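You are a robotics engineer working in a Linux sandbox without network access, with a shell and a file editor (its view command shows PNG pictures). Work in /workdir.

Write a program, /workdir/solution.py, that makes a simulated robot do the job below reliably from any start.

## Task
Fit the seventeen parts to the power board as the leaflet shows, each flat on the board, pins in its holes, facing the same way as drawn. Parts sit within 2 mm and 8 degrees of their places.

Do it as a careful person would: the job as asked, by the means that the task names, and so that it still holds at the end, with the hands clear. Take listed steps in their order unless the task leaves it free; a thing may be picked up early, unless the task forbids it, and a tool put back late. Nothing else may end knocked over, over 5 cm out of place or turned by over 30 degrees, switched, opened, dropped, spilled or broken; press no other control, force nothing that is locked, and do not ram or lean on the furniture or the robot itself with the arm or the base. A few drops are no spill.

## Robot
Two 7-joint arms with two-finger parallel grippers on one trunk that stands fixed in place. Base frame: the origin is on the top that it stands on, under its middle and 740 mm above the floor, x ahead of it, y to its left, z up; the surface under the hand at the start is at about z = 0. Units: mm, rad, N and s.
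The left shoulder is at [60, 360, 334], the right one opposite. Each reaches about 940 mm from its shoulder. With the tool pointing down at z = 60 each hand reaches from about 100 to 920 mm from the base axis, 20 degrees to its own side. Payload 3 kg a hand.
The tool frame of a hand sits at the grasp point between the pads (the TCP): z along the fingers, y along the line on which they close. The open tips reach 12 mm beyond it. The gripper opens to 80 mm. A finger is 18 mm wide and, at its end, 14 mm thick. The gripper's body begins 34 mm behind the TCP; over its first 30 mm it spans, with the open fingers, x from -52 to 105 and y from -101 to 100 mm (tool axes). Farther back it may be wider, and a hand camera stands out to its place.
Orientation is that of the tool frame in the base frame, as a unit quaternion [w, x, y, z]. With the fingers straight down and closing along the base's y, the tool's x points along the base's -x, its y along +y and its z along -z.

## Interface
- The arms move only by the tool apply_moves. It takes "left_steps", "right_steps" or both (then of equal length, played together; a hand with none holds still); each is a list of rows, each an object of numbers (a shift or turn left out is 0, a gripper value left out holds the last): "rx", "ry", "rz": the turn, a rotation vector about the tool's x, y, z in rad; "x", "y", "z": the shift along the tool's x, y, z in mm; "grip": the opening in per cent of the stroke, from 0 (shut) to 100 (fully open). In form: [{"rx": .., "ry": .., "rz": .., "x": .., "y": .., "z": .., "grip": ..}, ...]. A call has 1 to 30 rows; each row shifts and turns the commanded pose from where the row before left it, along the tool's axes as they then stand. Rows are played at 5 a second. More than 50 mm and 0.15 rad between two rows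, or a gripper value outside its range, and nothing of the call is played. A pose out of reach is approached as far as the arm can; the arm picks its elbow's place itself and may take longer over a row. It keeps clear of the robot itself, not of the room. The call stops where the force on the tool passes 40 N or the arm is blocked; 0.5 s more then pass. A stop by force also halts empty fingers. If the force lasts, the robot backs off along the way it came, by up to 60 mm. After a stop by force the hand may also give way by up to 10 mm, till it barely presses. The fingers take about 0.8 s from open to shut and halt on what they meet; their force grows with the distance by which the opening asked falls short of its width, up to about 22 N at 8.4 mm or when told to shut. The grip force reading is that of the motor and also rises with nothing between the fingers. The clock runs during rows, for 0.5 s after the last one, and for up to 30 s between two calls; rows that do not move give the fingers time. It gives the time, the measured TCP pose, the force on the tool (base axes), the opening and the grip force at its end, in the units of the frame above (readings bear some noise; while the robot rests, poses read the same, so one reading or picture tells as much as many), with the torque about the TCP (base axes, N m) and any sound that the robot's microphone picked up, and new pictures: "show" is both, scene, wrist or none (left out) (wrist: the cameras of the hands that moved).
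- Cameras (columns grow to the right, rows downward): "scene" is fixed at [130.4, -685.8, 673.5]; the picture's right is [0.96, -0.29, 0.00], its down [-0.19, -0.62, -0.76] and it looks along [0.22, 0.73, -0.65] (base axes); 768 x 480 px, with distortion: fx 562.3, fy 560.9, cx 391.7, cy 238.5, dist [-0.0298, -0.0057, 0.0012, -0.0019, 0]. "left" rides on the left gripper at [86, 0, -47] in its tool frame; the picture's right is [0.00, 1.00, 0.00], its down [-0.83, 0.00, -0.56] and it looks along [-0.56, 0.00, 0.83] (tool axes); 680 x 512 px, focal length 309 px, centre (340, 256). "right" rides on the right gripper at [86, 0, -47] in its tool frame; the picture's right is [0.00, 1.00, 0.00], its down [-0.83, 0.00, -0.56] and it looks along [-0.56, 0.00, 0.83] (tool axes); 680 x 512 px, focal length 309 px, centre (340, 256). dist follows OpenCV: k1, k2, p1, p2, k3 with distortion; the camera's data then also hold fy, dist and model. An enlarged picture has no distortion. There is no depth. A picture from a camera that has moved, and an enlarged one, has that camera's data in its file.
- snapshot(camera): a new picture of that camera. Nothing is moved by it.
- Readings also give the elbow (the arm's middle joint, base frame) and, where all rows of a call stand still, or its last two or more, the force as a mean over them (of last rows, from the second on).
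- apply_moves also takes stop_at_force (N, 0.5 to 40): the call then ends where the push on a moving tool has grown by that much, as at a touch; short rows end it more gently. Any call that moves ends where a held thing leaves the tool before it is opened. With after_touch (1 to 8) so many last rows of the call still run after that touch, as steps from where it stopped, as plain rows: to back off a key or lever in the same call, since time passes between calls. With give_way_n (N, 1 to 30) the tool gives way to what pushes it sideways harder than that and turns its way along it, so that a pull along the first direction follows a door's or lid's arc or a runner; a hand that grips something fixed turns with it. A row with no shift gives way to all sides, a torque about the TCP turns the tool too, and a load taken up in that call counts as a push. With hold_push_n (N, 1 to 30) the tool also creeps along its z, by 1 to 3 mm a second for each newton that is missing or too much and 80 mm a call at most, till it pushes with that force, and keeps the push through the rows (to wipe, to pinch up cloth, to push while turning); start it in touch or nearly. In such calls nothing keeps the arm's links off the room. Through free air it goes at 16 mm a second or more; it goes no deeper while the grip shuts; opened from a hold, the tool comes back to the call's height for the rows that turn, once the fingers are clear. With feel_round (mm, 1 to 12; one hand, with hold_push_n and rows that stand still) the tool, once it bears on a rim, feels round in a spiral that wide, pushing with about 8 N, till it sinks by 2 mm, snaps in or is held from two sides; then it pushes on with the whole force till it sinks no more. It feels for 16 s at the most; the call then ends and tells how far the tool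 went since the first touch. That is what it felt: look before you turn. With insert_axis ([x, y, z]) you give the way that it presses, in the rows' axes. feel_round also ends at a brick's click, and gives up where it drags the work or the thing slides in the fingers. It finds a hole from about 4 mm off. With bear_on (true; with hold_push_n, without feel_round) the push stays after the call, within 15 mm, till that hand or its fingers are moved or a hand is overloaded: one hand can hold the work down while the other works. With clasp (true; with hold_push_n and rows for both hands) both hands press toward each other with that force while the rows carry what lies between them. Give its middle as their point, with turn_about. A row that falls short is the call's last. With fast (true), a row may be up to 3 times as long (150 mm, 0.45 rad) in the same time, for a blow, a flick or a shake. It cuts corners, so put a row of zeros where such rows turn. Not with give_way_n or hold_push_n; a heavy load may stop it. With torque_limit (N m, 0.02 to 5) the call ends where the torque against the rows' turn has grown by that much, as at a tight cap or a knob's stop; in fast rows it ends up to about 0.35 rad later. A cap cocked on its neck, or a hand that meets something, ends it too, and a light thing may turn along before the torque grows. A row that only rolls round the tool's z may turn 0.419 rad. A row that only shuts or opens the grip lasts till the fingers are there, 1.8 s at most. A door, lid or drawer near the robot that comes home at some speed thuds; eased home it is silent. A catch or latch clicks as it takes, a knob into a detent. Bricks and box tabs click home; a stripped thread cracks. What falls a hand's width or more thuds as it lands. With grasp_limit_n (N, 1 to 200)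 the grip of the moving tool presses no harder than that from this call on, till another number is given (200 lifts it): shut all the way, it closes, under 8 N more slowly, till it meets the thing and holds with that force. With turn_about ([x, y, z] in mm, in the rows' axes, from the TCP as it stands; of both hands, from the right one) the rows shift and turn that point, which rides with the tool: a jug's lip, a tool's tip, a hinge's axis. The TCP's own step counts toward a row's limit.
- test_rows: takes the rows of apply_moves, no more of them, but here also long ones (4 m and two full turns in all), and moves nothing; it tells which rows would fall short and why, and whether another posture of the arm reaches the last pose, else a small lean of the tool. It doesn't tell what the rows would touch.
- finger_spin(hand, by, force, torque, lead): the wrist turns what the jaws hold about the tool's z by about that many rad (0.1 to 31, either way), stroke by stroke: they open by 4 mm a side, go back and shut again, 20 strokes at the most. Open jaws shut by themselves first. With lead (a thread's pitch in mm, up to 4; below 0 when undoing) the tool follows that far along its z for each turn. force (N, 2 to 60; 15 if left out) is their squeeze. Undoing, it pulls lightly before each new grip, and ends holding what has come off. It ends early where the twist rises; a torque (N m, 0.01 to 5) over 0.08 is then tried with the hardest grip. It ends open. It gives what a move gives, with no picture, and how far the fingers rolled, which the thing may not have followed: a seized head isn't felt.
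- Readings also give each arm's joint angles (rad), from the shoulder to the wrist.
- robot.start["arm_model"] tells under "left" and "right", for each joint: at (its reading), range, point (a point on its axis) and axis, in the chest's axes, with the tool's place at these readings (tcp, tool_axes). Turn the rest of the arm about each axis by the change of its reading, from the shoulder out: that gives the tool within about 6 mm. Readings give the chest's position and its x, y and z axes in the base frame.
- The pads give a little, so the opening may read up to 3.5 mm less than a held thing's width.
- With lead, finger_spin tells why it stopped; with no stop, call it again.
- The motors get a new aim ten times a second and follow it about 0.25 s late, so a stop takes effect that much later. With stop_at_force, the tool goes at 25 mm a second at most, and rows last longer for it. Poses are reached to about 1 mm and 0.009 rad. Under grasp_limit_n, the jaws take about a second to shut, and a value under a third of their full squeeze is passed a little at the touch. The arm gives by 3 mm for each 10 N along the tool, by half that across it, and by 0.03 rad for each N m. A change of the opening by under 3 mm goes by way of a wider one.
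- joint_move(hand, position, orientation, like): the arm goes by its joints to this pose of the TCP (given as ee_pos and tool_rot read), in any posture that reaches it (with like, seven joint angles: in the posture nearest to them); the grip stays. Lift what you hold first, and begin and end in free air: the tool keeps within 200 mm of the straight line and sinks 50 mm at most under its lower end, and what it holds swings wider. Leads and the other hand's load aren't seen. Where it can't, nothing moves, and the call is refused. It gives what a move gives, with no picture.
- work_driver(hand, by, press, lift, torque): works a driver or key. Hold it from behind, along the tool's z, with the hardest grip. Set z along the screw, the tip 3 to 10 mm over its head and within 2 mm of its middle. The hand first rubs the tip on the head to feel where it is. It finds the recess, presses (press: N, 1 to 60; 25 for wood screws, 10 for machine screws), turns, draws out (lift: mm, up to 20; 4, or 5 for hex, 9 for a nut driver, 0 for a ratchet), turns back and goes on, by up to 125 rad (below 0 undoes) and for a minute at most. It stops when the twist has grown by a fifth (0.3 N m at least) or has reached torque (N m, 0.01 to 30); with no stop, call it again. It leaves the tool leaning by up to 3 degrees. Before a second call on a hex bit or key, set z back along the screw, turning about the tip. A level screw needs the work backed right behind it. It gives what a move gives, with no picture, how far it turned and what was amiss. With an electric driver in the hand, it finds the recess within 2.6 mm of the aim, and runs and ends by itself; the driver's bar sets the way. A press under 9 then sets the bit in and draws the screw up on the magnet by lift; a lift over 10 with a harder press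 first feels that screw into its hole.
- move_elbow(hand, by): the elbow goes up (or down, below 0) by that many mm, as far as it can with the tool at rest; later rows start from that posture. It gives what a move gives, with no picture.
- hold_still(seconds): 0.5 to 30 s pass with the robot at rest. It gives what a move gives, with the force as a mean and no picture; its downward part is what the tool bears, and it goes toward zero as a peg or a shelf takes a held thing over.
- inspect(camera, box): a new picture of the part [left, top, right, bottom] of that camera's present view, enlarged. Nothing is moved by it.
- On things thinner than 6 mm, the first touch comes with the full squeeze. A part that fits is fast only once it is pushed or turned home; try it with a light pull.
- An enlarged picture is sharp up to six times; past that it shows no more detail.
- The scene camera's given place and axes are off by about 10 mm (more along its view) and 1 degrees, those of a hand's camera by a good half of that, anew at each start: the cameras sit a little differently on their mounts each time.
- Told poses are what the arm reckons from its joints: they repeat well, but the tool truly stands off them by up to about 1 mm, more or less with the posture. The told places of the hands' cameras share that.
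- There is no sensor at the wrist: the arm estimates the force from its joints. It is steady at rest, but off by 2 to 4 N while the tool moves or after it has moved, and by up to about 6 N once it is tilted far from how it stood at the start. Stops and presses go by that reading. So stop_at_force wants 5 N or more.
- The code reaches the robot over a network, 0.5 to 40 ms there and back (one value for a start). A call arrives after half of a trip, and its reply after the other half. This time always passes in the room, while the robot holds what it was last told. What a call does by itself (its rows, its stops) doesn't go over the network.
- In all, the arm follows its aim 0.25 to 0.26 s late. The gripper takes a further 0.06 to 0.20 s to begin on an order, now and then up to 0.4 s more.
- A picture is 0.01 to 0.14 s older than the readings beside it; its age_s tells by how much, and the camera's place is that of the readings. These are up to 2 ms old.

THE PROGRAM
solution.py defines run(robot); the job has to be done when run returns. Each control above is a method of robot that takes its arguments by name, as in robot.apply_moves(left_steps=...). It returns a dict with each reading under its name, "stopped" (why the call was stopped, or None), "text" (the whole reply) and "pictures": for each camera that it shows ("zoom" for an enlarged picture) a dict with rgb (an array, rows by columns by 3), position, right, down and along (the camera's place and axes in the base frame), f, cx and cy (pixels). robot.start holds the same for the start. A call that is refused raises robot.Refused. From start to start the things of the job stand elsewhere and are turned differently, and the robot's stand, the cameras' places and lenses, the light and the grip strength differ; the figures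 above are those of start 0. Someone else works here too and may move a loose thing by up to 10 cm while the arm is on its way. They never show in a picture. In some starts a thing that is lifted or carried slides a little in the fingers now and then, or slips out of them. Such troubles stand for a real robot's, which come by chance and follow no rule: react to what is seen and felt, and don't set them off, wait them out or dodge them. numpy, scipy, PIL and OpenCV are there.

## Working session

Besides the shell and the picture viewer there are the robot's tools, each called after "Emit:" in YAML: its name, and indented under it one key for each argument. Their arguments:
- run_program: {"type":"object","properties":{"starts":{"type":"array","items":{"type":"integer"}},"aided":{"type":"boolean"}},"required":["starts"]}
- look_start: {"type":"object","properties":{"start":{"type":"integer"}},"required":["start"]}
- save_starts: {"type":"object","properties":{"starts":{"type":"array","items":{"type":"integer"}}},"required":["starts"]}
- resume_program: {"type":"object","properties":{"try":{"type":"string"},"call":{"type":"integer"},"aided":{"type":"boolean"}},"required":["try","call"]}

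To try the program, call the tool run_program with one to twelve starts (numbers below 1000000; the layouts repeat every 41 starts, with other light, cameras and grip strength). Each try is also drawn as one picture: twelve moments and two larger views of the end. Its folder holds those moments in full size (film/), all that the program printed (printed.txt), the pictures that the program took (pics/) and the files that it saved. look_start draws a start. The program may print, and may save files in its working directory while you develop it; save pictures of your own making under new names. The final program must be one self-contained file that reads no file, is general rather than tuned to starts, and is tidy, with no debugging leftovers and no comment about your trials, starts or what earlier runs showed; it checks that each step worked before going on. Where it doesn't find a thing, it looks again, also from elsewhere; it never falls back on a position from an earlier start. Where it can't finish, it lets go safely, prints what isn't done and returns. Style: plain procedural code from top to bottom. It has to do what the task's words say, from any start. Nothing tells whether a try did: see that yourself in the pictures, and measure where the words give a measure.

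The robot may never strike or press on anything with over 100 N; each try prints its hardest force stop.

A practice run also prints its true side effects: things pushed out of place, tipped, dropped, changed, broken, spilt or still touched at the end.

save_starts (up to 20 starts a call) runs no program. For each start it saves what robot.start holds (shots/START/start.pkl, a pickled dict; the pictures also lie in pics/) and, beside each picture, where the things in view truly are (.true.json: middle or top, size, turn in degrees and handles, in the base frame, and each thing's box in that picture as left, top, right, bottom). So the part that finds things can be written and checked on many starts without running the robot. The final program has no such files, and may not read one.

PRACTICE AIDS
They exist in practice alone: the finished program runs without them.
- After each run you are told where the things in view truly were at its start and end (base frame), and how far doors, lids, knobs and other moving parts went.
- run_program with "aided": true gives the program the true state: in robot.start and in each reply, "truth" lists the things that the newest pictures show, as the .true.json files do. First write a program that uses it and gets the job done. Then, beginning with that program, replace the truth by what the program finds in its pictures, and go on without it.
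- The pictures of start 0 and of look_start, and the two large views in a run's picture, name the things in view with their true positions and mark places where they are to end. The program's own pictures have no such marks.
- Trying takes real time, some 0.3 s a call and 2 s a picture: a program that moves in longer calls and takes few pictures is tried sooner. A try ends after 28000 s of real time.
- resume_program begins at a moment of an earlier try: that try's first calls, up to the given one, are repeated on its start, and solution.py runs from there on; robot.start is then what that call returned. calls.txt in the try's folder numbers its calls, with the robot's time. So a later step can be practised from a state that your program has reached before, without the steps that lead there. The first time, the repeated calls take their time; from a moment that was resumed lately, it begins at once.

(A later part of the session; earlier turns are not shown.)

```bash
cd /workdir && sed -n 1852,2247p solution.py
```

```text
# ---------------------------------------------------------------- handling the parts

def touch_down(hand, goal, step=5.0):
    """Moves the tool slowly to the goal, stopping at a touch; tells how far short of it the tool ends."""
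    slide(hand, goal, step, stop_at_force=7)
    return apart(tool(hand), goal)[0]


def hover(hand, goal, part, before):
    """Takes the tool through free air to a pose near the part's work."""
    joints, effort = postures(hand, goal[None], obstacles(part), before)
    return bool(np.isfinite(effort[0])) and go(hand, joints[0])


def widest_opening(pose, span, boxes):
    """How far the fingers may open round a part there while they keep about as far off other things as off it."""
    def gaps(margin):
        return box_gaps(np.array([pose, raised(pose, 12)]), finger_boxes(span + 2 * margin), boxes).min(0)

    roomy = [margin for margin in (3, 4, 5.5, 7) if np.all(gaps(margin) > np.minimum(gaps(2.2) - 0.3, 0.6 * margin))]
    return span + 2 * max(roomy, default=2.2)


def glance(hand, part, pose):
    """A fine view of a part near the fingers, taken from where the hand is."""
    point = apply(pose, MIDDLES[part.kind])
    return prepare(take_picture(hand, point, 85), all_but(part), point, 40, 0.3, True)


def holes_seen(hand, pad):
    """How many holes of the pad show as they would if it lay flat, about where it is known to be."""
    return fit_holes(take_picture(hand), pad, (5, 5, 0.1, 1e-4, 1e-4, 0.05))[1] if pad else 0


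def lift_out(hand, pad, holes):
    """Lifts the gripped part and tells whether it came free; where the pad comes up too, sets it down and pries."""
    start, part = cell.aim[hand], cell.load[hand]
    for prying in (True,) if is_stuck(part) else (False, True):
        if prying:
            slide(hand, pried(part, start, width_of(hand))[0], 0.35)
        slide(hand, frame((0, 0, 12)) @ cell.aim[hand], 6)
        slide(hand, frame((0, 0, 40)) @ start, 14)
        if holes < 5 or width_of(hand) < 4 or holes_seen(hand, pad) > holes / 3:
            return True
        touch_down(hand, start)
    return False


def held_view(hand):
    """A fine view of the held part, in the tool's axes."""
    view = glance(hand, cell.load[hand], tool(hand) @ cell.load[hand].in_hand)
    view.tool = np.eye(4)
    return view


def find_skew(hand, turn):
    """Finds how much is left of the turn by which the held part lay askew between the fingers."""
    part, views = cell.load[hand], [held_view(hand)]
    shifts = grid(range(-4, 5, 2), [0], range(-4, 5, 2), np.linspace(0, 1, 6))
    seeds = nudged(part.kind, part.in_hand, np.c_[shifts[:, :3], shifts[:, 3:] * turn])
    part.in_hand = search(part.kind, seeds, views, np.array([1, 0.3, 1, 0.02, 0.02, 0.02]), False)[0]


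def pick_up(hand, part, plan):
    """Grips the part as planned and lifts it; tells whether the hand holds it."""
    way, pick, pad = plan.way, plan.way.held @ plan.grasp, pad_under(part)
    opening = widest_opening(pick, way.span, obstacles(part))
    set_grip(hand, opening)
    if not hover(hand, raised(pick, HOVER), part, way.joints):
        return False
    view = glance(hand, part, part.pose)
    seen = polish(part.kind, part.pose, [view], (0.3, 0.3, 0.1, 0.003, 0.003, 0.01), (4, 3, 2, 1.5, 1))
    shift = apply(seen, MIDDLES[part.kind]) - middle_of(part)
    shown = spots_of(view, apply(inverse(camera_of(view)) @ seen, cell.models[part.kind].body).T[None])[1].mean()
    if quality_of(part.kind, seen, [view]) < (0.2 - 0.05 * tries_at(part)) * shown or length(shift) > 3.5:
        return False
    pick, holes = frame(shift) @ pick, holes_seen(hand, pad)
    slide(hand, raised(pick, 22), 8)
    if touch_down(hand, pick) < 3 or touch_down(hand, pick) < min(3 + 2 * tries_at(part), 7):
        if cell.reading["stopped"]:
            slide(hand, raised(tool(hand), 1.2))
        part.in_hand, planned = inverse(tool(hand)) @ pick @ inverse(plan.grasp), inverse(plan.grasp)
        set_grip(hand, 0)
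        # The planned width takes in pins that the finger passes by.
        excess, skew = width_of(hand) + 0.8 - way.width, turn_of(part.pose @ inverse(way.held)) @ pick[:3, :3]
        part.in_hand[1, 3] = planned[1, 3] + planned[1, 2] * min(excess, 0) / 2
        if -3 - PIN_LENGTH * abs(planned[1, 2]) < excess < max(way.span - way.width + 1, 3):
            cell.load[hand], part.views = part, []
            if lift_out(hand, pad, holes):
                if excess > 0.6 and length(skew) > 0.1:
                    find_skew(hand, skew)
                return still_holds(hand)
            cell.load[hand] = None
        ease_open(hand, max(opening, width_of(hand) + 5))
    slide(hand, raised(pick, 45), 12)
    look_again(middle_of(part))
    return False


def still_holds(hand):
    """Tells whether the part is still between the fingers; if it is not, looks for it."""
    part = cell.load[hand]
    if part is None or width_of(hand) > 4 and not cell.reading["stopped"]:
        return part is not None
    set_grip(hand, 0)
    if width_of(hand) > 4:
        return True
    cell.load[hand], part.pose = None, frame((*tool(hand)[:2, 3], 0))
    look_again(middle_of(part))
    return False


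def held_pose(kind, before, view, down):
    """A part's pose in the fingers as the view shows it, and whether it has slid or turned there."""
    shifts = grid(np.arange(-8, 8.1, 0.5), [0], np.arange(-8, 8.1, 0.5), [0], [0], [0])
    kept = polish(kind, before, [view], (0.25, 0.3, 0.25, 0.002, 0.008, 0.002), (4, 3, 2, 1.5, 1))
    shifted = nudged(kind, before, shifts)
    merits = np.divide(*agreement(kind, shifted, [view], 2))
    downward = unit(shifts[:, :3]) @ unit(down + (0, 0, 1)) > 0.8
    sagged = shifted[np.where(downward, merits - 0.008 * length(shifts), -1).argmax()]
    slid = shifted[(merits - 0.025 * length(shifts)).argmax()]
    turns = grid(range(-8, 9, 2), [0], range(-8, 17, 2), [0], np.radians(range(-30, 31, 6)), [0])
    turned = search(kind, nudged(kind, before, turns), [view], np.array([1.5, 0.5, 1.5, 0, 0.1, 0]), False)[0]
    poses = np.array([kept] + [polish(kind, pose, [view], (shift, 0.3, shift, turn / 4, turn, turn / 4))
                               for pose, shift, turn in ((sagged, 0.4, 0.008), (slid, 0.4, 0.008), (turned, 2.0, 0.1))])
    # In the hand's shadow the paints may be far off, so the edges alone have to speak for a change as well.
    outlined = SimpleNamespace(**vars(view) | {"evidence": 0 * view.evidence})
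    qualities, edges = (np.divide(*agreement(kind, poses, [own], 3)) for own in (view, outlined))
    doubts = (0, 0.03, 0.03, 0.15) + np.minimum(0.03 * mismatch(kind, poses, kept)[0], (0, 0.07, 0.15, 0.15))
    credible = (qualities > 0.22) & (edges > edges[0] + (0, 0, 0.03, 0.03))
    index = np.argmax((qualities - qualities[0] - doubts) * credible)
    return poses[index], index > 0


def measure_hold(hand):
    """Finds from a picture how the part sits in the fingers; tells whether it has slid or turned there."""
    part = cell.load[hand]
    kind, view = part.kind, held_view(hand)
    part.in_hand, moved = held_pose(kind, part.in_hand, view, -tool(hand)[2, :3])
    part.views = [view] + part.views * (not moved)
    if kind == "buzzer":
        part.in_hand = best_of(kind, part.in_hand @ spin(2, np.radians(np.arange(-90, 90, 3))), part.views)
    elif kind == "can capacitor":
        part.in_hand = rolled_can(part.in_hand, part.views[:3], 25)[0]
    return moved


def let_go(hand):
    """Opens the fingers as far as there is room, notes which side of the part is up, and lifts them off it."""
    part, pose = cell.load[hand], tool(hand)
    ease_open(hand, widest_opening(pose, width_of(hand) + 1, obstacles(part)))
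    cell.load[hand], part.pose, part.views = None, pose @ part.in_hand, []
    part.laid.append(part.pose[2, :3])
    slide(hand, raised(pose, HOVER), 9)


def abandon(hand):
    """Lowers the held part onto whatever is below it, and lets it go there."""
    touch_down(hand, frame((0, 0, -tool(hand)[2, 3])) @ tool(hand))
    let_go(hand)


def set_down(hand, plan):
    """Lays the held part on the foam as planned; tells whether it did."""
    part = cell.load[hand]
    cell.tried.append(plan.release)
    if not hover(hand, raised(plan.release, HOVER), part, plan.joints):
        return False
    slide(hand, raised(plan.release, 22), 8)
    touch_down(hand, plan.release)
    let_go(hand)
    part.pose = lowered(part.kind, levelled(part.kind, part.pose)[None])[0]
    return True


def feel_for_holes(hand):
    """Rubs the held part's pins round on what they stand on; tells whether they were felt to sink by their length."""
    before = tool(hand)
    cell.reading = cell.robot.apply_moves(**{hand + "_steps": [{"z": 0.0}] * 4}, hold_push_n=8, feel_round=3,
                                          insert_axis=(-before[2, :3]).tolist())
    cell.aim[hand] = tool(hand)
    return "sank" in str(cell.reading["stopped"]) and abs((before - tool(hand))[2, 3] - PIN_LENGTH) < 1.5


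def pins_are_in(hand, seat, depth, play):
    """Whether the tips of the held part's pins are at least that deep, and within the play of the seat's holes."""
    part = cell.load[hand]
    tips = cell.models[part.kind].tips
    found = apply(inverse(seat) @ tool(hand) @ part.in_hand, tips)
    return width_of(hand) > 4 and found[:, 2].max() < -depth and length((found - tips).mean(0)[:2]) < play


def insert(hand, plan):
    """Lines the held part up over its holes and lowers its pins into them; gives the seat if they went in."""
    def goal_for(seat):
        return seat @ leaned(part.kind, inverse(part.in_hand), plan.lean)

    part, plate, seat = cell.load[hand], plan.target.plate, plan.target.seat
    play = 3.5 if plate.kind == "board" else 18
    cell.tried.append(plan.release)
    if not hover(hand, raised(plan.release, HOVER), part, plan.joints):
        return None
    seat = fit_holes(take_picture(hand), plate, (1, 1, 1, 1e-4, 1e-4, 1e-4))[0] @ inverse(plate.pose) @ seat
    for twist in np.radians((0, 0, 10, -10, 20, -20) if part.kind in ROUND_KINDS else (0, 0)):
        if not still_holds(hand):
            break
        measure_hold(hand)
        goal = goal_for(seat @ spin(2, twist))
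        if box_gaps(goal[None], hand_boxes(width_of(hand) + 3), obstacles(part)).min() < -0.5:
            break
        depth = -apply(inverse(seat) @ goal @ part.in_hand, cell.models[part.kind].tips)[:, 2].max() / 2
        if touch_down(hand, frame((0, 0, 7)) @ goal) < 4:
            lag = np.clip((goal - tool(hand))[:2, 3], -1, 1)
            touch_down(hand, frame((*lag, -1.2)) @ goal, 1)
            felt = width_of(hand) > 4 and not pins_are_in(hand, seat, depth, play) and feel_for_holes(hand)
            if felt or pins_are_in(hand, seat, depth, play):
                # The tool also gets this low where the part has given way in the fingers.
                slid = measure_hold(hand)
                if felt and not slid and plate.kind == "board":
                    part.in_hand = inverse(tool(hand)) @ goal_for(seat) @ part.in_hand
                if pins_are_in(hand, seat, depth if slid else depth / 2, play):
                    dragged = (tool(hand) @ part.in_hand - seat)[:2, 3] * (plate.kind == "pad")
                    return frame((*dragged, 0)) @ seat
        slide(hand, frame((0, 0, 24)) @ tool(hand), 6)
    return None


def press_home(hand, plan, seat):
    """Presses a part whose pins are in its holes flat on the board; one that leans is first let sink upright."""
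    part = cell.load[hand]
    if plan.lean:
        ease_open(hand, width_of(hand) + 4.5)
        slide(hand, frame((*(seat @ inverse(part.in_hand) - tool(hand))[:2, 3], 0)) @ tool(hand))
        part.in_hand = inverse(tool(hand)) @ seat
        set_grip(hand, 0)
    slide(hand, frame((0, 0, -3.5)) @ tool(hand), 1, stop_at_force=16)
    slide(hand, tool(hand))


def is_seated(kind, seat, views):
    """Whether the views show a part of that kind flat in its seat and facing the right way."""
    poses = np.array([polish(kind, seat, [view], (0.5, 0.5, 0.1, 0.02, 0.02, 0.02)) for view in views])
    distance, angle = np.median(mismatch(kind, poses, seat), 1)
    quality, turned = np.mean([np.divide(*agreement(kind, pose @ spin(2, [0, np.pi]), [view], 3))
                               for pose, view in zip(poses, views)], 0)
    least = (0.3 if len(views) == 1 else 0.12) - 0.14 * (kind == "heat sink")
    return distance < 2.4 and angle < 6 * DEGREE and quality > max(turned - 0.04, least)


def stand_in_holes(hand, plan, place):
    """Stands the held part in the planned holes of the board or the foam; tells whether it was let go there."""
    part, seat, on_board = cell.load[hand], insert(hand, plan), plan.target.plate.kind == "board"
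    if seat is None:
        find_pads_near(hand, plan.target.seat[:3, 3])
        return False
    if on_board:
        press_home(hand, plan, seat)
    let_go(hand)
    part.checked = is_seated(part.kind, seat, [glance(hand, part, seat)]) and apart(seat, plan.target.seat)[0] < 5
    part.pose = seat if part.checked else plan.target.seat
    if on_board and part.checked:
        part.place = place
    elif on_board:
        examine(hand, part)
    return True


def deliver(hand, place):
    """Takes the held part to its place or to the foam; where neither works, lowers it onto what is below it."""
    for attempt in range(6):
        measure_hold(hand)
        plan = plan_end(hand, place if attempt < 2 else None)
        if plan is None:
            break
        if (stand_in_holes(hand, plan, place) if plan.target else set_down(hand, plan)) or not still_holds(hand):
            return
    abandon(hand)


def drag(part):
    """Draws a part that can't be gripped into the open under the fingertips; tells whether there was a way to."""
    for hand in sorted(HANDS, key=lambda hand: -SIDE[hand] * part.pose[1, 3]):
        press, shift = plan_drag(hand, part) or (None, None)
        if press is None:
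            continue
        cell.tried.append(press)
        set_grip(hand, 0)
        if hover(hand, raised(press, HOVER), part, None):
            if slide(hand, raised(press, 12), 8) and touch_down(hand, raised(press, -5), 1) < 9:
                slide(hand, raised(tool(hand), -2.5), 1)
                slide(hand, frame(shift) @ cell.aim[hand], 3, stop_at_force=25)
            slide(hand, raised(tool(hand), HOVER), 9)
            look_again(middle_of(part) + shift / 2)
            return True
    return False


def move_part(part, place):
    """Takes a part one move nearer to sitting at its place, or to the foam; tells whether there was a way to."""
    plans = {}
    for hand in hands_for(middle_of(part)):
        plans[hand] = plan_move(hand, part, place)
        if plans[hand] and plans[hand].cost < MOVE_COST * (moves_left(part.pose[2, 2]) - 0.3):
            break
    hand = min(plans, key=lambda hand: plans[hand].cost if plans[hand] else np.inf)
    if not part.checked:
        if not examine(hand, part) or part.place:
            return True
        plans[hand] = plan_move(hand, part, place)
    plan, part.checked = plans[hand], False
    if plan and pick_up(hand, part, plan):
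        deliver(hand, place)
    elif plan:
        cell.tried.append(plan.way.held @ plan.grasp)
    return plan is not None


# ---------------------------------------------------------------- the job

def fill(place):
    """Works on the parts of the place's kind until one of them sits there; tells whether that happened."""
    surveys, cell.tried = 0, []
    for _ in range(12):
        if place not in open_places():
            break
        loose = [part for part in cell.parts if not part.place]
        own = sorted((part for part in loose if part.kind == place[0]),
                     key=lambda part: moves_left(part.pose[2, 2]) + 0.3 * tries_at(part) - part.pose[2, 3] / 50)
        if not own:
            surveys += 1
            if surveys > 2:
                break
            survey()
        elif not any(move_part(part, place) for part in own):
            near = sorted(loose, key=lambda part: length(middle_of(part) - middle_of(own[0])))[1:4]
            if not any(move_part(part, None) for part in near if length(middle_of(part) - middle_of(own[0])) < 100):
                drag(own[0])
    return place not in open_places()


def clear_arm_feet():
    """Takes the parts beside the arms' feet to the foam, since a filled board may bar the way to them."""
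    for part in list(cell.parts):
        if any(part is known for known in cell.parts) and is_by_foot(part):
            move_part(part, None)


def check_board(side):
    """Looks at that half of the board from three sides, and closely at any part that doesn't seem to sit right."""
    point, pictures = apply(cell.fixtures[0].pose, (58 * side, 0, 12)), []
    hand = hands_for(point)[0]
    for _ in range(3):
        picture = look(hand, point, 170, 230, fresh_view(point, pictures, 58 * DEGREE, 45 * DEGREE))
        pictures += [picture] * (picture is not None)
    for part in [part for part in cell.parts if part.place and part.place[1] * side > 0]:
        views = [prepare(picture, all_but(part), middle_of(part), 40, lenient=True) for picture in pictures]
        if not views or not is_seated(part.kind, seat_of(hand, part.place), views):
            part.checked = False
            examine(hand, part)


def complete(places, sides):
    """Fills those of the places that are open, until a look at these sides of the board shows them all filled."""
    for _ in range(3):
        for place in places:
            fill(place)
        for side in sides:
            check_board(side)
        if not set(places) & set(open_places()):
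            break


def run(robot):
    """Finds the board and the parts, then fits and checks the parts step by step."""
    cv2.setNumThreads(1)
    vars(cell).update(robot=robot, reading=robot.start, random=np.random.default_rng(0), tints={}, boards={}, parts=[],
                      refuted=[], tried=[], load=dict.fromkeys(HANDS), barred={hand: [] for hand in HANDS})
    cell.models = {kind: build_model(kind) for kind in SOLIDS}
    cell.aim = {hand: tool(hand) for hand in HANDS}
    try:
        if any(set_up(y) for y in (-150, -450, 0)):
            survey()
            for step in STEPS[:-1]:
                clear_arm_feet()
                complete(PLACES[:PLACES.index(step[-1]) + 1], [np.sign(step[0][1])])
            complete(PLACES, [-1, 1])
        else:
            print("The board's holes were not found.")
    except robot.Refused as refusal:
        print(f"Gave up, since a call was refused: {refusal}")
    for hand in HANDS:
        if cell.load[hand]:
            abandon(hand)
        park(hand)
    left = [f"{kind} at ({x}, {y})" for kind, x, y in open_places()]
    print("Not fitted: " + ", ".join(left) if left else "All seventeen parts are fitted.")
```

View /workdir/runs/047_start691/film.png

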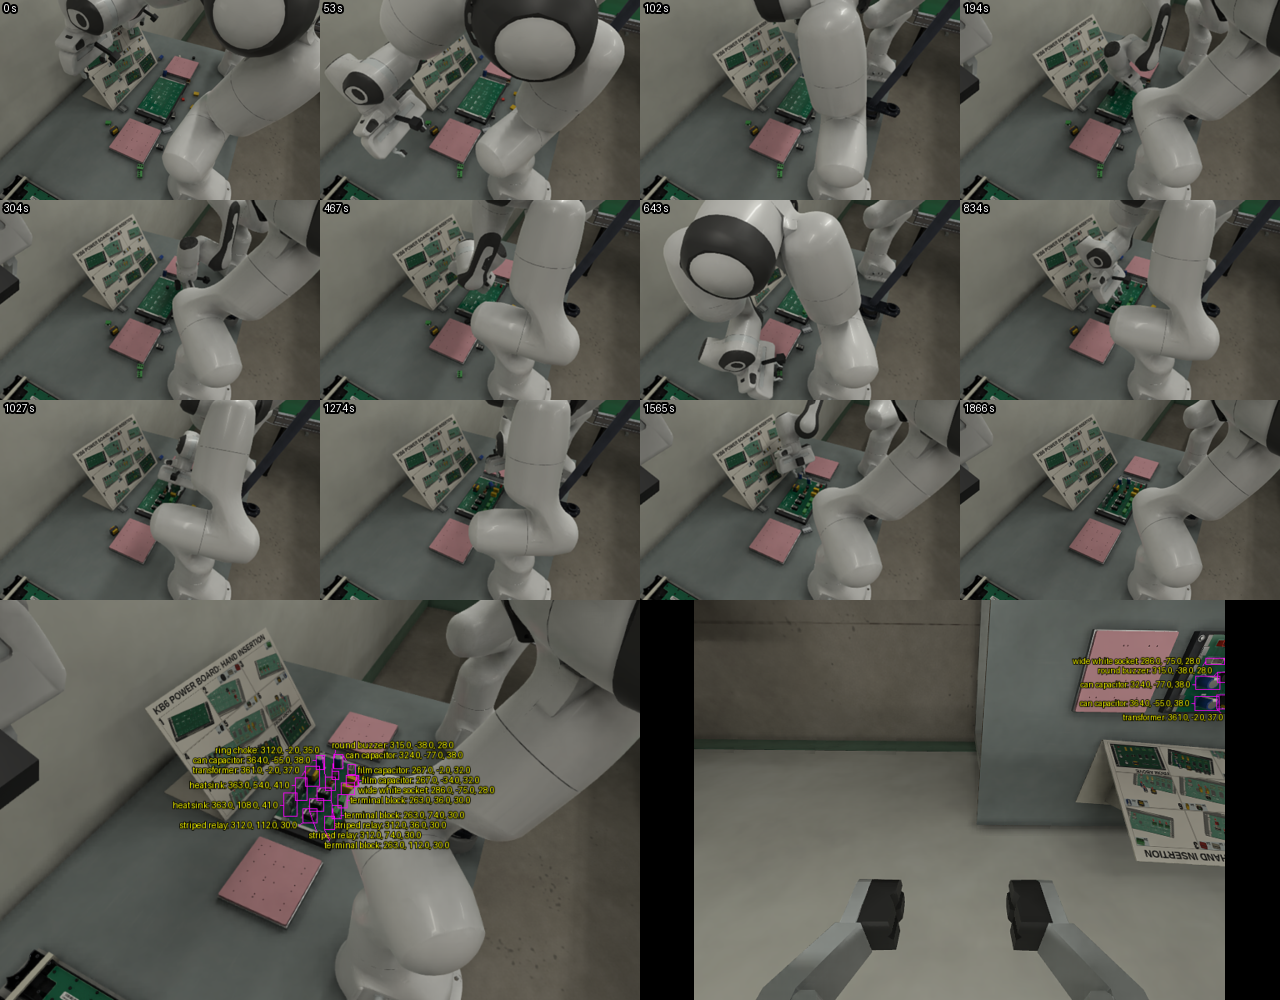

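```bash
cd /workdir && head -14 runs/047_start691/calls.txt && cat > solution.py <<'EOF'
import cv2
import numpy as np
from scipy.spatial.transform import Rotation


def run(robot):
    turn = np.diag([-1.0, 1.0, -1.0]) @ Rotation.from_rotvec([0, np.radians(-22), 0]).as_matrix()
    x, y, z, w = Rotation.from_matrix(turn).as_quat()
    robot.joint_move(hand="right", position=[400, 20, 330], orientation=[w, x, y, z])
    robot.hold_still(seconds=1)
    picture = robot.snapshot(camera="right")["pictures"]["right"]
    cv2.imwrite("leaf_all.png", picture["rgb"][..., ::-1])
    for row, top in enumerate((20, 130, 240)):
        for column, left in enumerate((100, 250, 400)):
            zoom = robot.inspect(camera="right", box=[left, top, left + 186, top + 140])["pictures"]["zoom"]
            cv2.imwrite(f"leaf_{row}{column}.png", zoom["rgb"][::-1, ::-1, ::-1])
EOF
```

```text
1 1.8 s apply_moves
2 2.5 s apply_moves
3 4.2 s apply_moves
4 5.5 s apply_moves
5 7.7 s joint_move
6 8.8 s joint_move
7 9.8 s hold_still
8 9.8 s snapshot
9 11.2 s joint_move
10 12.2 s hold_still
11 12.3 s snapshot
12 15.0 s joint_move
13 16.1 s hold_still
14 16.1 s inspect
```

Emit:
resume_program:
  try: "047_start691"
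  call: 11

```text
start 691: the program ran to its end; ended at 16 s after 12 calls; force stops 0; side effects: none; picture: runs/048_start691/film.png
truly, at the start (base frame, mm): heat sink middle [452.0, 160.0, 7.0], turned 74.0 degrees; heat sink middle [220.0, 178.0, 7.0], turned 136.0 degrees; transformer middle [415.0, 289.0, 18.0], turned -107.0 degrees; striped relay middle [311.0, 179.0, 8.0], turned 151.0 degrees; striped relay middle [223.0, 102.0, 11.0], turned 16.0 degrees; striped relay middle [209.0, 274.0, 11.0], turned -86.0 degrees; terminal block middle [466.0, 261.0, 7.0], turned 23.0 degrees; terminal block middle [232.0, 404.0, 7.0], turned 117.0 degrees; terminal block middle [242.0, 375.0, 9.0], turned 14.0 degrees; can capacitor middle [378.0, -145.0, 17.0], turned 93.0 degrees; can capacitor middle [462.0, -277.0, 11.0], turned 177.0 degrees; ring choke middle [240.0, -145.0, 12.0], turned 9.0 degrees; film capacitor middle [174.0, -78.0, 6.0], turned 101.0 degrees; film capacitor middle [162.0, 12.0, 6.0], turned -14.0 degrees; round buzzer middle [284.0, -363.0, 8.0], turned 169.0 degrees; wide white socket middle [365.0, -338.0, 9.0], turned 123.0 degrees
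truly, at the end (base frame, mm): heat sink middle [452.0, 160.0, 7.0], turned 74.0 degrees; heat sink middle [220.0, 178.0, 7.0], turned 136.0 degrees; transformer middle [415.0, 289.0, 18.0], turned -107.0 degrees; striped relay middle [311.0, 179.0, 8.0], turned 151.0 degrees; striped relay middle [223.0, 102.0, 11.0], turned 16.0 degrees; striped relay middle [209.0, 274.0, 11.0], turned -86.0 degrees; terminal block middle [466.0, 261.0, 7.0], turned 23.0 degrees; terminal block middle [232.0, 404.0, 7.0], turned 117.0 degrees; terminal block middle [242.0, 375.0, 9.0], turned 14.0 degrees; can capacitor middle [378.0, -145.0, 17.0], turned 93.0 degrees; can capacitor middle [462.0, -277.0, 11.0], turned 177.0 degrees; ring choke middle [240.0, -145.0, 12.0], turned 9.0 degrees; round buzzer middle [284.0, -363.0, 8.0], turned 169.0 degrees; wide white socket middle [365.0, -338.0, 9.0], turned 123.0 degrees; leaflet middle [571.0, -26.0, 133.0], turned -94.0 degrees; pink kitting pad middle [315.0, 282.0, 9.0], turned -90.0 degrees
```

```bash
cd /workdir && cp solution.py /tmp/leaf.py && cp dev/bak/final_047.py solution.py && md5sum solution.py && ls runs | tail -3 && ls runs/048*
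```

```text
9e21369db48c1c64ae0b8fef53646de4  solution.py
047_start691
048_start691
chain
calls.txt
film
film.png
leaf_00.png
leaf_01.png
leaf_02.png
leaf_10.png
leaf_11.png
leaf_12.png
leaf_20.png
leaf_21.png
leaf_22.png
leaf_all.png
pics
printed.txt
solution.py
```

View /workdir/runs/048_start691/leaf_all.png

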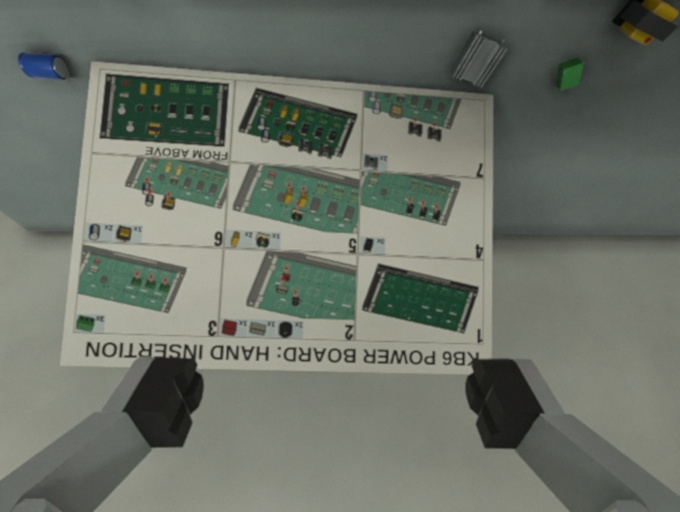

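View /workdir/runs/048_start691/leaf_00.png

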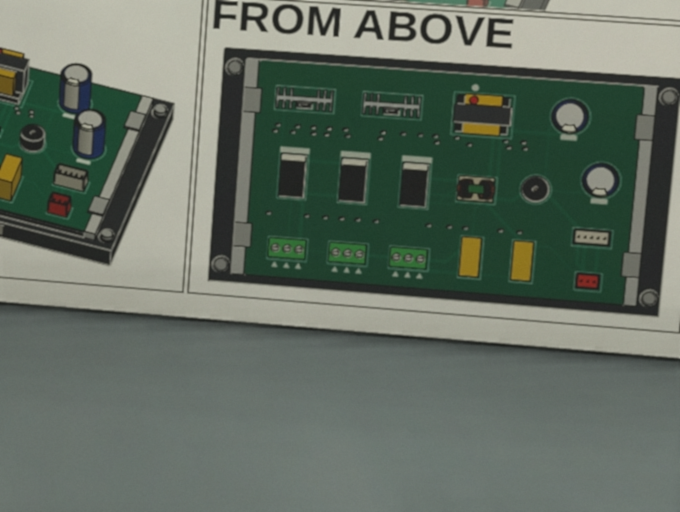

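View /workdir/runs/048_start691/leaf_11.png

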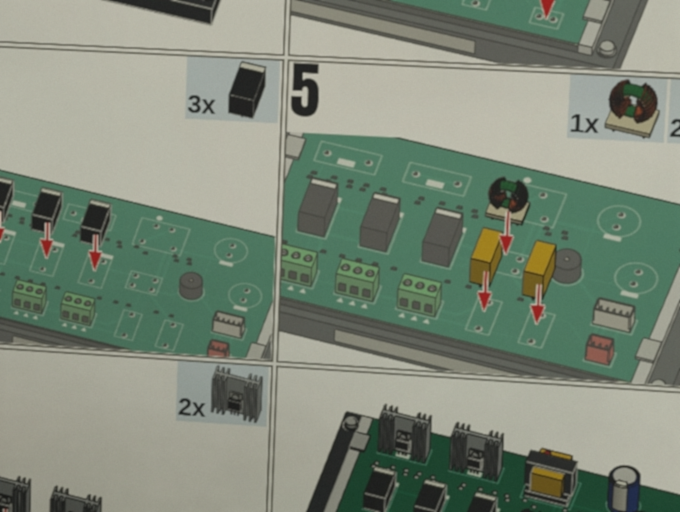

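```bash
cd /workdir && sed -n 338,374p solution.py; sed -n 462,512p solution.py; sed -n 1400,1410p solution.py; cat > dev/odd.py <<'EOF'
# odd.py: list call sequences in final runs that differ from a plain pick and place
import glob, re
for d in sorted(glob.glob('/workdir/runs/047_*')):
    L=[l.split() for l in open(d+'/calls.txt')]
    toks=[];t0=0
    for n,t,_,name in L:
        dt=float(t)-t0;t0=float(t)
        c={'joint_move':'j','hold_still':'h','inspect':'i','snapshot':'S'}.get(name,'m')
        if c=='j' and toks and toks[-1][0]=='j': continue
        toks.append((c,int(n),dt))
    s=''.join(c for c,_,_ in toks)
    out=[]
    show=lambda a,b:' '.join(f'{dt:.1f}' if c=='m' else c for c,_,dt in toks[a:b])
    for m in re.finditer(r'jm+(?=j)',s): out.append((toks[m.start()+1][1],'grip check while carrying',show(m.start(),m.end()+3)))
    for m in re.finditer(r'hiS?m{3,}S?m*(?=j)',s): out.append((toks[m.start()][1],'pick with no hold picture',show(m.start(),m.end()+3)))
    for m in re.finditer(r'hS[im]*m(?=j)',s): out.append((toks[m.start()][1],'insert ends without glance',show(m.start(),m.end()+5)))
    for m in re.finditer(r'hm{1,3}(?=[ji])|hm{5,}',s): out.append((toks[m.start()][1],'other',show(m.start(),m.end()+3)))
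    print(d[-3:],len(L),'calls',L[-1][1],'s',open(d+'/printed.txt').read().strip())
    for o in sorted(out): print('   ',*o)
EOF
python3 dev/odd.py
```

```text
def settle(hand, goal):
    """Notes what the arm is now aiming at, and tells whether it got to the goal."""
    distance, angle = apart(tool(hand), goal)
    arrived = not cell.reading["stopped"] and distance < 4 and angle < 0.04
    cell.aim[hand] = goal if arrived else tool(hand)
    return arrived


def rows_between(start, goal, step):
    turn, shift = turn_of(inverse(start) @ goal), goal[:3, 3] - start[:3, 3]
    count = int(min(np.ceil(max(length(shift) / step, length(turn) / 0.12, 1)), 30))
    rows = []
    for index in range(count):
        axes = (start @ frame(turn=turn * index / count))[:3, :3]
        rows.append(dict(zip(("x", "y", "z", "rx", "ry", "rz"), (np.r_[shift @ axes, turn] / count).tolist())))
    return rows


def slide(hand, goal, step=35.0, **options):
    """Moves the tool in a straight line, and tells whether it got there."""
    cell.reading = cell.robot.apply_moves(**{hand + "_steps": rows_between(cell.aim[hand], goal, step)}, **options)
    return settle(hand, goal)


def set_grip(hand, *openings):
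    rows = [{"grip": float(np.clip(100 * opening / FULL_OPENING, 0, 100))} for opening in openings]
    cell.reading = cell.robot.apply_moves(**{hand + "_steps": rows})
    settle(hand, cell.aim[hand])


def ease_open(hand, opening):
    """Opens squeezing fingers in small steps, so that they do not spring out against what stands beside them."""
    set_grip(hand, *np.arange(opening, max(width_of(hand) - 8, 0), -3.5)[::-1])


def swing_to(hand, end):
    """Goes straight to a posture by the joints, in stages where the tool would stray far from a straight line."""
    share = np.linspace(0, 1, 9)[:, None]
    joints = joints_of(hand) + share * (end - joints_of(hand))
    poses = links(hand, joints)[:, 6]
    path = poses[:, :3, 3]
    strays = length(path - path[0] - share * (path[-1] - path[0])).max() > 160
    if not strays and path[:, 2].min() > min(path[0, 2], path[-1, 2]) - 35:
        x, y, z, w = Rotation.from_matrix(poses[-1, :3, :3]).as_quat().tolist()
        try:
            cell.reading = cell.robot.joint_move(hand=hand, position=path[-1].tolist(), orientation=[w, x, y, z],
                                                 like=end.tolist())
            return settle(hand, poses[-1])
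        except cell.robot.Refused:
            if np.abs(end - joints[0]).max() < 0.7:
                return slide(hand, poses[-1], 20)
    return swing_to(hand, joints[4]) and is_clear(hand, joints_of(hand), end, 6) and swing_to(hand, end)


def travel(hand, end):
    """Takes the arm to a posture through free air, low and slowly if it holds a part; tells whether it got there."""
    for _ in range(2):
        way = cell.load[hand] and low_way(hand, end) or find_way(hand, end)
        if way and all(is_clear(hand, joints_of(hand), posture, 6) and swing_to(hand, posture) for posture in way):
            return True
        if way and cell.reading["stopped"]:
            return False
    cell.barred[hand].append(links(hand, end)[6])
    return False


def park(hand):
    return apart(tool(hand), links(hand, PARKED)[6])[0] < 10 or travel(hand, PARKED)


def go(hand, end):
    """Takes the other arm out of the way and this one to a posture, where it is let come to rest."""
    arrived = park(HANDS[1 - HANDS.index(hand)]) and travel(hand, end)
    if arrived:
        cell.reading = cell.robot.hold_still(seconds=0.5)
    return arrived


def draw_back(hand):
    """Lifts the hand over all that stands on the table and brings it in toward its shoulder."""
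    goal = cell.aim[hand].copy()
    goal[2, 3] = max(goal[2, 3], 430)
    slide(hand, goal)
    outward = np.r_[goal[:2, 3] - (60, 360 * SIDE[hand]), 0]
    slide(hand, frame(unit(outward) * 400 - outward) @ goal)

def look_again(point, sure=True):
    """Finds the loose parts near the point anew, and looks everywhere if one that was surely there is then missing."""
    count = len(cell.parts)
    find_pads_near(hands_for(point)[0], point)
    pictures = look_over(point)
    cell.parts = [part for part in cell.parts if part.place or length(middle_of(part) - point) > 60]
    spot_parts(pictures, 0.22)
    if len(cell.parts) < count - (not sure):
        survey()


667 1265 calls 1590.0 s All seventeen parts are fitted.
    156 grip check while carrying j 3.2 j h 0.9
    255 grip check while carrying j 1.7 j h S
    412 insert ends without glance h S i 1.8 2.4 i 2.2 1.5 i 1.5 j h i 1.0 1.5
    502 insert ends without glance h S i 1.9 2.3 i 2.5 1.5 i 1.6 j h i 1.0 1.5
    650 grip check while carrying j 1.9 j h S
    992 insert ends without glance h S i 2.4 2.3 i 3.9 1.5 i 0.9 j h i 1.0 1.5
    1208 insert ends without glance h S i 2.0 2.3 i 2.6 1.6 i 0.9 j h i 1.0 1.5
676 1403 calls 1816.1 s All seventeen parts are fitted.
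    316 pick with no hold picture h i 1.1 1.5 1.1 3.1 1.4 j h i
    386 insert ends without glance h S i 1.9 2.6 i 2.5 1.3 i 3.5 j h i 1.0 1.5
    410 grip check while carrying j 0.7 j h i
    583 insert ends without glance h S i 1.8 2.4 i 2.5 1.5 i 2.5 j h i 1.0 1.5
    839 pick with no hold picture h i S 1.0 1.5 1.1 6.6 0.9 1.5 S 2.2 2.0 1.3 j h i
    913 insert ends without glance h S i 1.9 2.3 i 2.5 1.5 i 1.5 j h i 1.0 1.5
    1047 insert ends without glance h S i 1.9 1.5 8.7 i 2.7 1.3 i 1.1 j h i 1.0 1.6
    1184 insert ends without glance h S i 2.5 2.7 i 3.3 1.3 i 1.0 j h i 1.0 1.5
    1258 insert ends without glance h S i 1.9 2.4 i 2.6 1.5 i 1.0 j h i 1.0 1.5
    1341 insert ends without glance h S i 1.9 2.7 i 2.5 1.3 i 1.0 j h i 1.0 1.5
680 1451 calls 1789.8 s All seventeen parts are fitted.
    262 grip check while carrying j 0.7 j h i
    404 grip check while carrying j 0.8 j h i
    639 insert ends without glance h S i 1.9 2.3 i 2.9 1.5 i 1.1 j h i 1.0 1.5
    1343 grip check while carrying j 0.7 j h i
681 1081 calls 1336.1 s All seventeen parts are fitted.
    376 insert ends without glance h S i 1.9 2.6 i 2.6 1.3 i 1.1 j h i 1.1 1.5
682 1247 calls 1602.7 s All seventeen parts are fitted.
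    544 insert ends without glance h S i 1.9 2.3 i 2.5 1.5 i 1.1 j h i 1.0 1.5
    1038 insert ends without glance h S i 2.4 2.3 i 3.8 1.5 i 1.0 j h i 1.0 1.5
683 1160 calls 1426.7 s All seventeen parts are fitted.
    339 insert ends without glance h S i 2.0 2.3 i 2.9 1.5 i 1.2 j h i 1.0 1.5
    507 insert ends without glance h S i 1.8 2.4 i 2.5 1.5 i 1.2 j h i 0.9 1.6
684 1337 calls 1725.4 s All seventeen parts are fitted.
    275 grip check while carrying j 0.7 j h i
    334 grip check while carrying j 0.8 j h i
    575 grip check while carrying j 0.7 j h i
    642 insert ends without glance h S i 1.9 2.3 i 2.5 1.5 i 1.4 j h i 1.0 1.5
    834 insert ends without glance h S i 1.9 2.3 i 2.3 1.5 i 1.5 j h i 1.0 1.5
685 1048 calls 1326.2 s All seventeen parts are fitted.
    469 insert ends without glance h S i 1.9 2.4 i 2.5 1.5 i 1.1 j h i 1.0 1.6
689 1242 calls 1575.8 s All seventeen parts are fitted.
    475 insert ends without glance h S i 2.0 2.3 i 2.5 1.5 i 1.2 j h i 1.0 1.6
    529 pick with no hold picture h i S 1.0 1.5 1.1 6.6 0.9 1.4 S 1.3 2.1 0.9 j h i
    594 pick with no hold picture h i S 0.9 1.6 1.1 6.6 0.9 1.3 S 2.7 2.3 1.3 j h i
    974 insert ends without glance h S i 2.5 2.3 i 3.2 1.5 i 1.0 j h i 1.0 1.6
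    1123 insert ends without glance h S i 2.0 2.3 i 3.1 1.5 i 0.9 j h i 1.0 1.6
691 1428 calls 1866.3 s All seventeen parts are fitted.
    393 grip check while carrying j 0.7 j h i
    535 insert ends without glance h S i 1.9 2.3 i 2.5 1.7 i 1.1 j h i 1.0 1.6
    951 insert ends without glance h S i 2.3 1.8 16.9 1.3 i 3.0 1.5 16.9 1.3 i 2.9 1.5 16.9 1.3 0.9 j h i j h
    983 pick with no hold picture h i 1.0 1.5 1.3 0.9 1.3 j h i
    1007 pick with no hold picture h i 1.0 1.6 1.1 4.5 1.4 j h i
    1082 insert ends without glance h S i 2.4 2.3 i 3.6 1.5 i 1.1 j h i 1.0 1.5
```

```bash
cd /workdir && cat > dev/around.py <<'EOF'
# around.py out start:call:before:after ... : pictures round given calls of run 047
import sys, glob, cv2, numpy as np
tiles=[]
for a in sys.argv[3:]:
    st,call,b,f=map(int,a.split(':'))
    d=f'/workdir/runs/047_start{st}'
    calls=[int(l.split()[0]) for l in open(d+'/calls.txt') if l.split()[3] in('inspect','snapshot')]
    pics=sorted([p for p in glob.glob(d+'/pics/*.png') if '/000_' not in p],key=lambda p:int(p.split('/')[-1].split('_')[0]))
    print(st,len(calls),len(pics))
    k=np.searchsorted(calls,call)
    for i in range(k-b,k+f):
        im=cv2.resize(cv2.imread(pics[i]),(320,240)) if i<len(pics) else np.zeros((240,320,3),np.uint8)
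        cv2.putText(im,f'{st} #{calls[i]}',(4,18),0,0.6,(0,255,255),2); tiles.append(im)
n=int(sys.argv[2])
tiles+= [np.zeros_like(tiles[0])]*(-len(tiles)%n)
cv2.imwrite(sys.argv[1],np.vstack([np.hstack(tiles[i:i+n]) for i in range(0,len(tiles),n)]))
EOF
python3 dev/around.py /tmp/a.png 4 676:410:1:3 680:262:1:3 680:404:1:3 680:1343:1:3 ; python3 dev/around.py /tmp/b.png 4 684:275:1:3 684:334:1:3 684:575:1:3 691:393:1:3; python3 dev/around.py /tmp/c.png 5 691:951:2:18
```

```text
676 339 339
680 327 327
680 327 327
680 327 327
684 309 309
684 309 309
684 309 309
691 319 319
691 319 319
```

View /tmp/a.png

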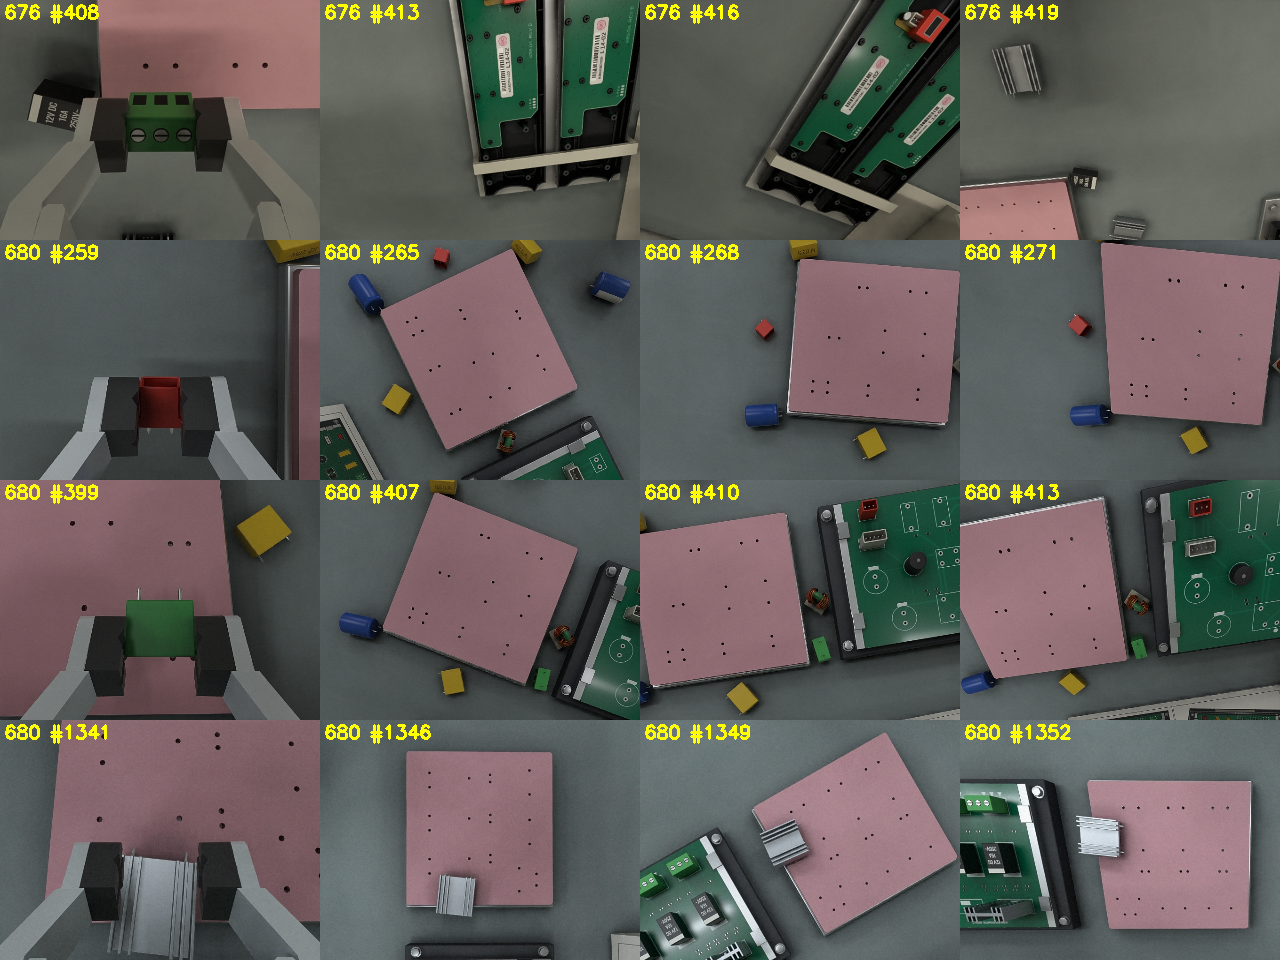

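View /tmp/b.png

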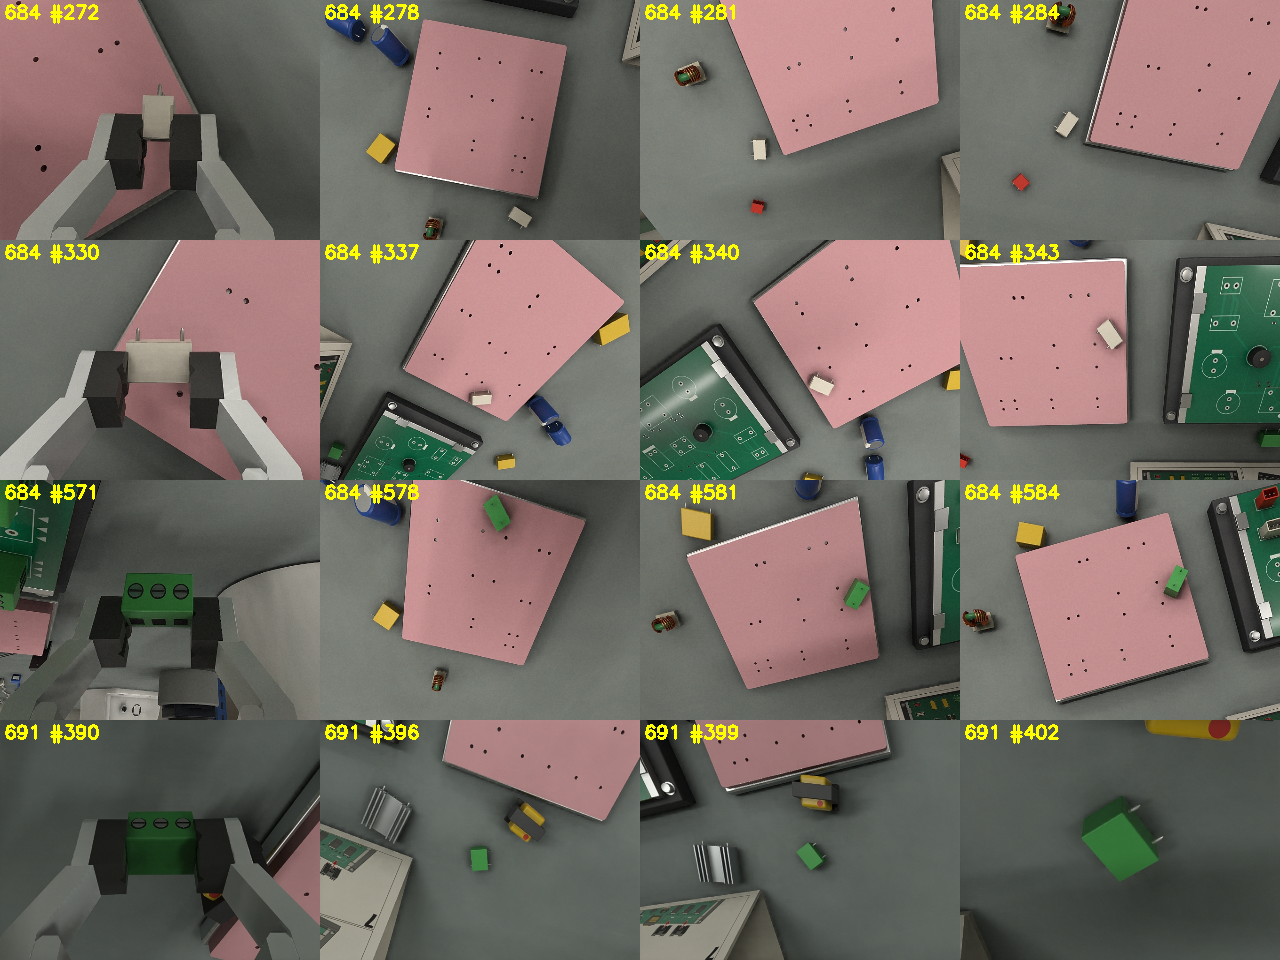

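View /tmp/c.png

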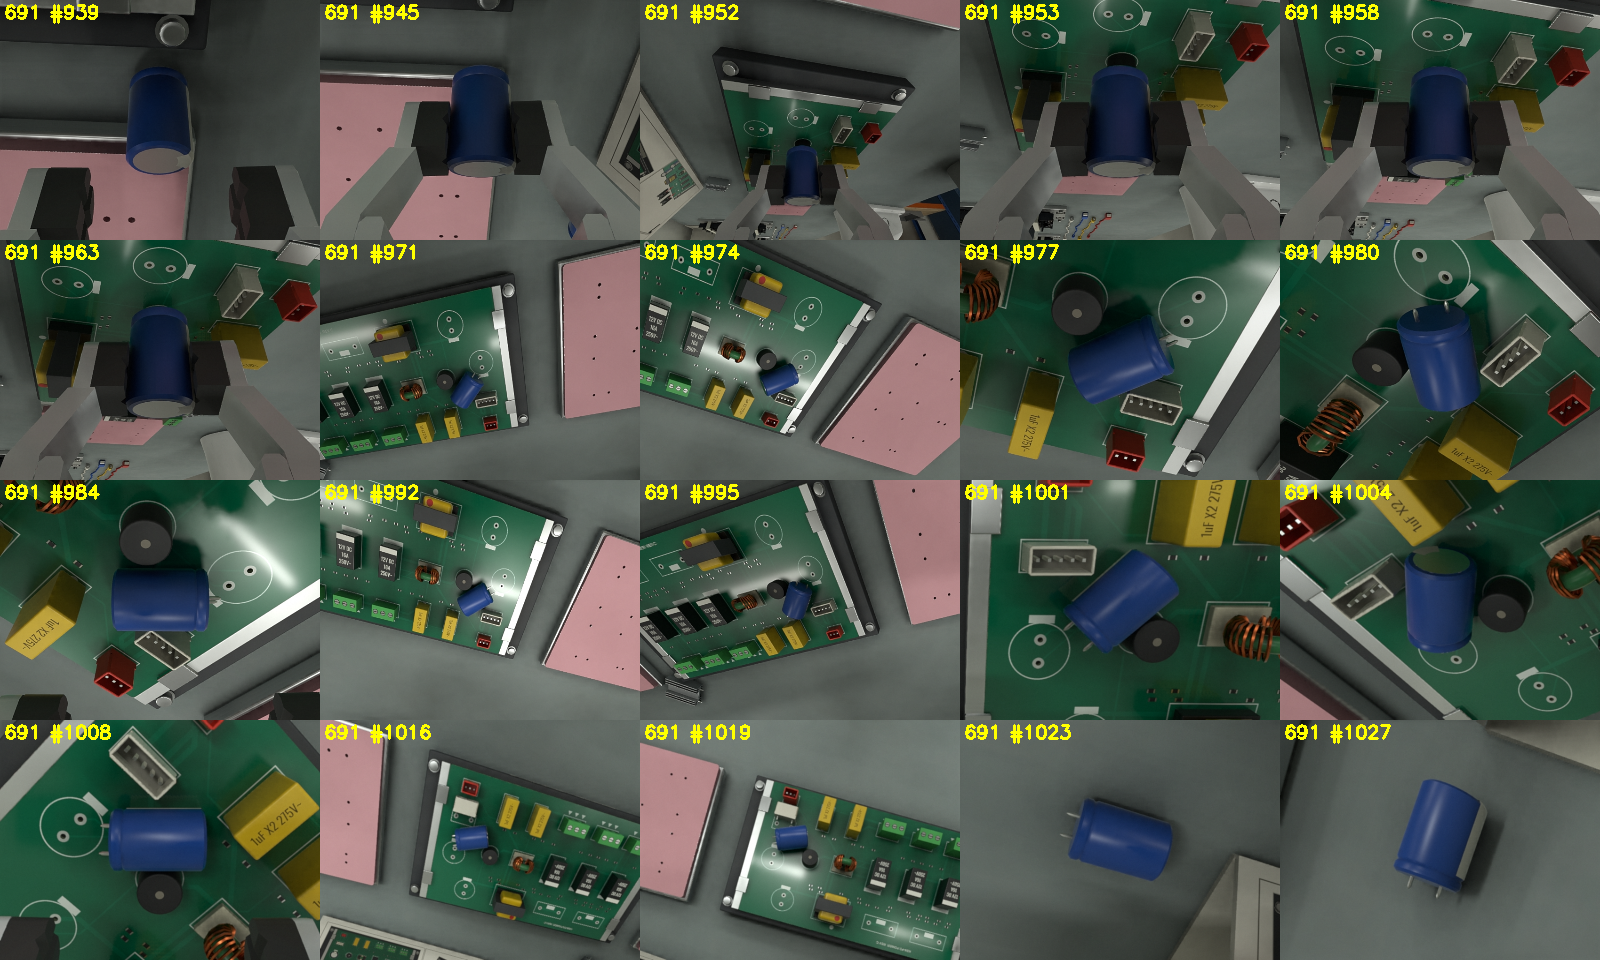

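```bash
cd /workdir && sed -i 's/(320,240))/(W,W*3\/\/4))/; s/np.zeros((240,320,3)/np.zeros((W*3\/\/4,W,3)/; s/^tiles=\[\]/import os\nW=int(os.environ.get("W",320));tiles=[]/' dev/around.py && W=520 python3 dev/around.py /tmp/a.png 3 691:1008:0:3 691:1236:0:1 691:1276:0:1 691:1423:0:1; python3 dev/around.py /tmp/b.png 5 676:316:0:5 676:839:0:5 689:529:0:5 689:594:0:5 676:420:0:5
```

```text
691 319 319
691 319 319
691 319 319
691 319 319
676 339 339
676 339 339
689 287 287
689 287 287
676 339 339
```

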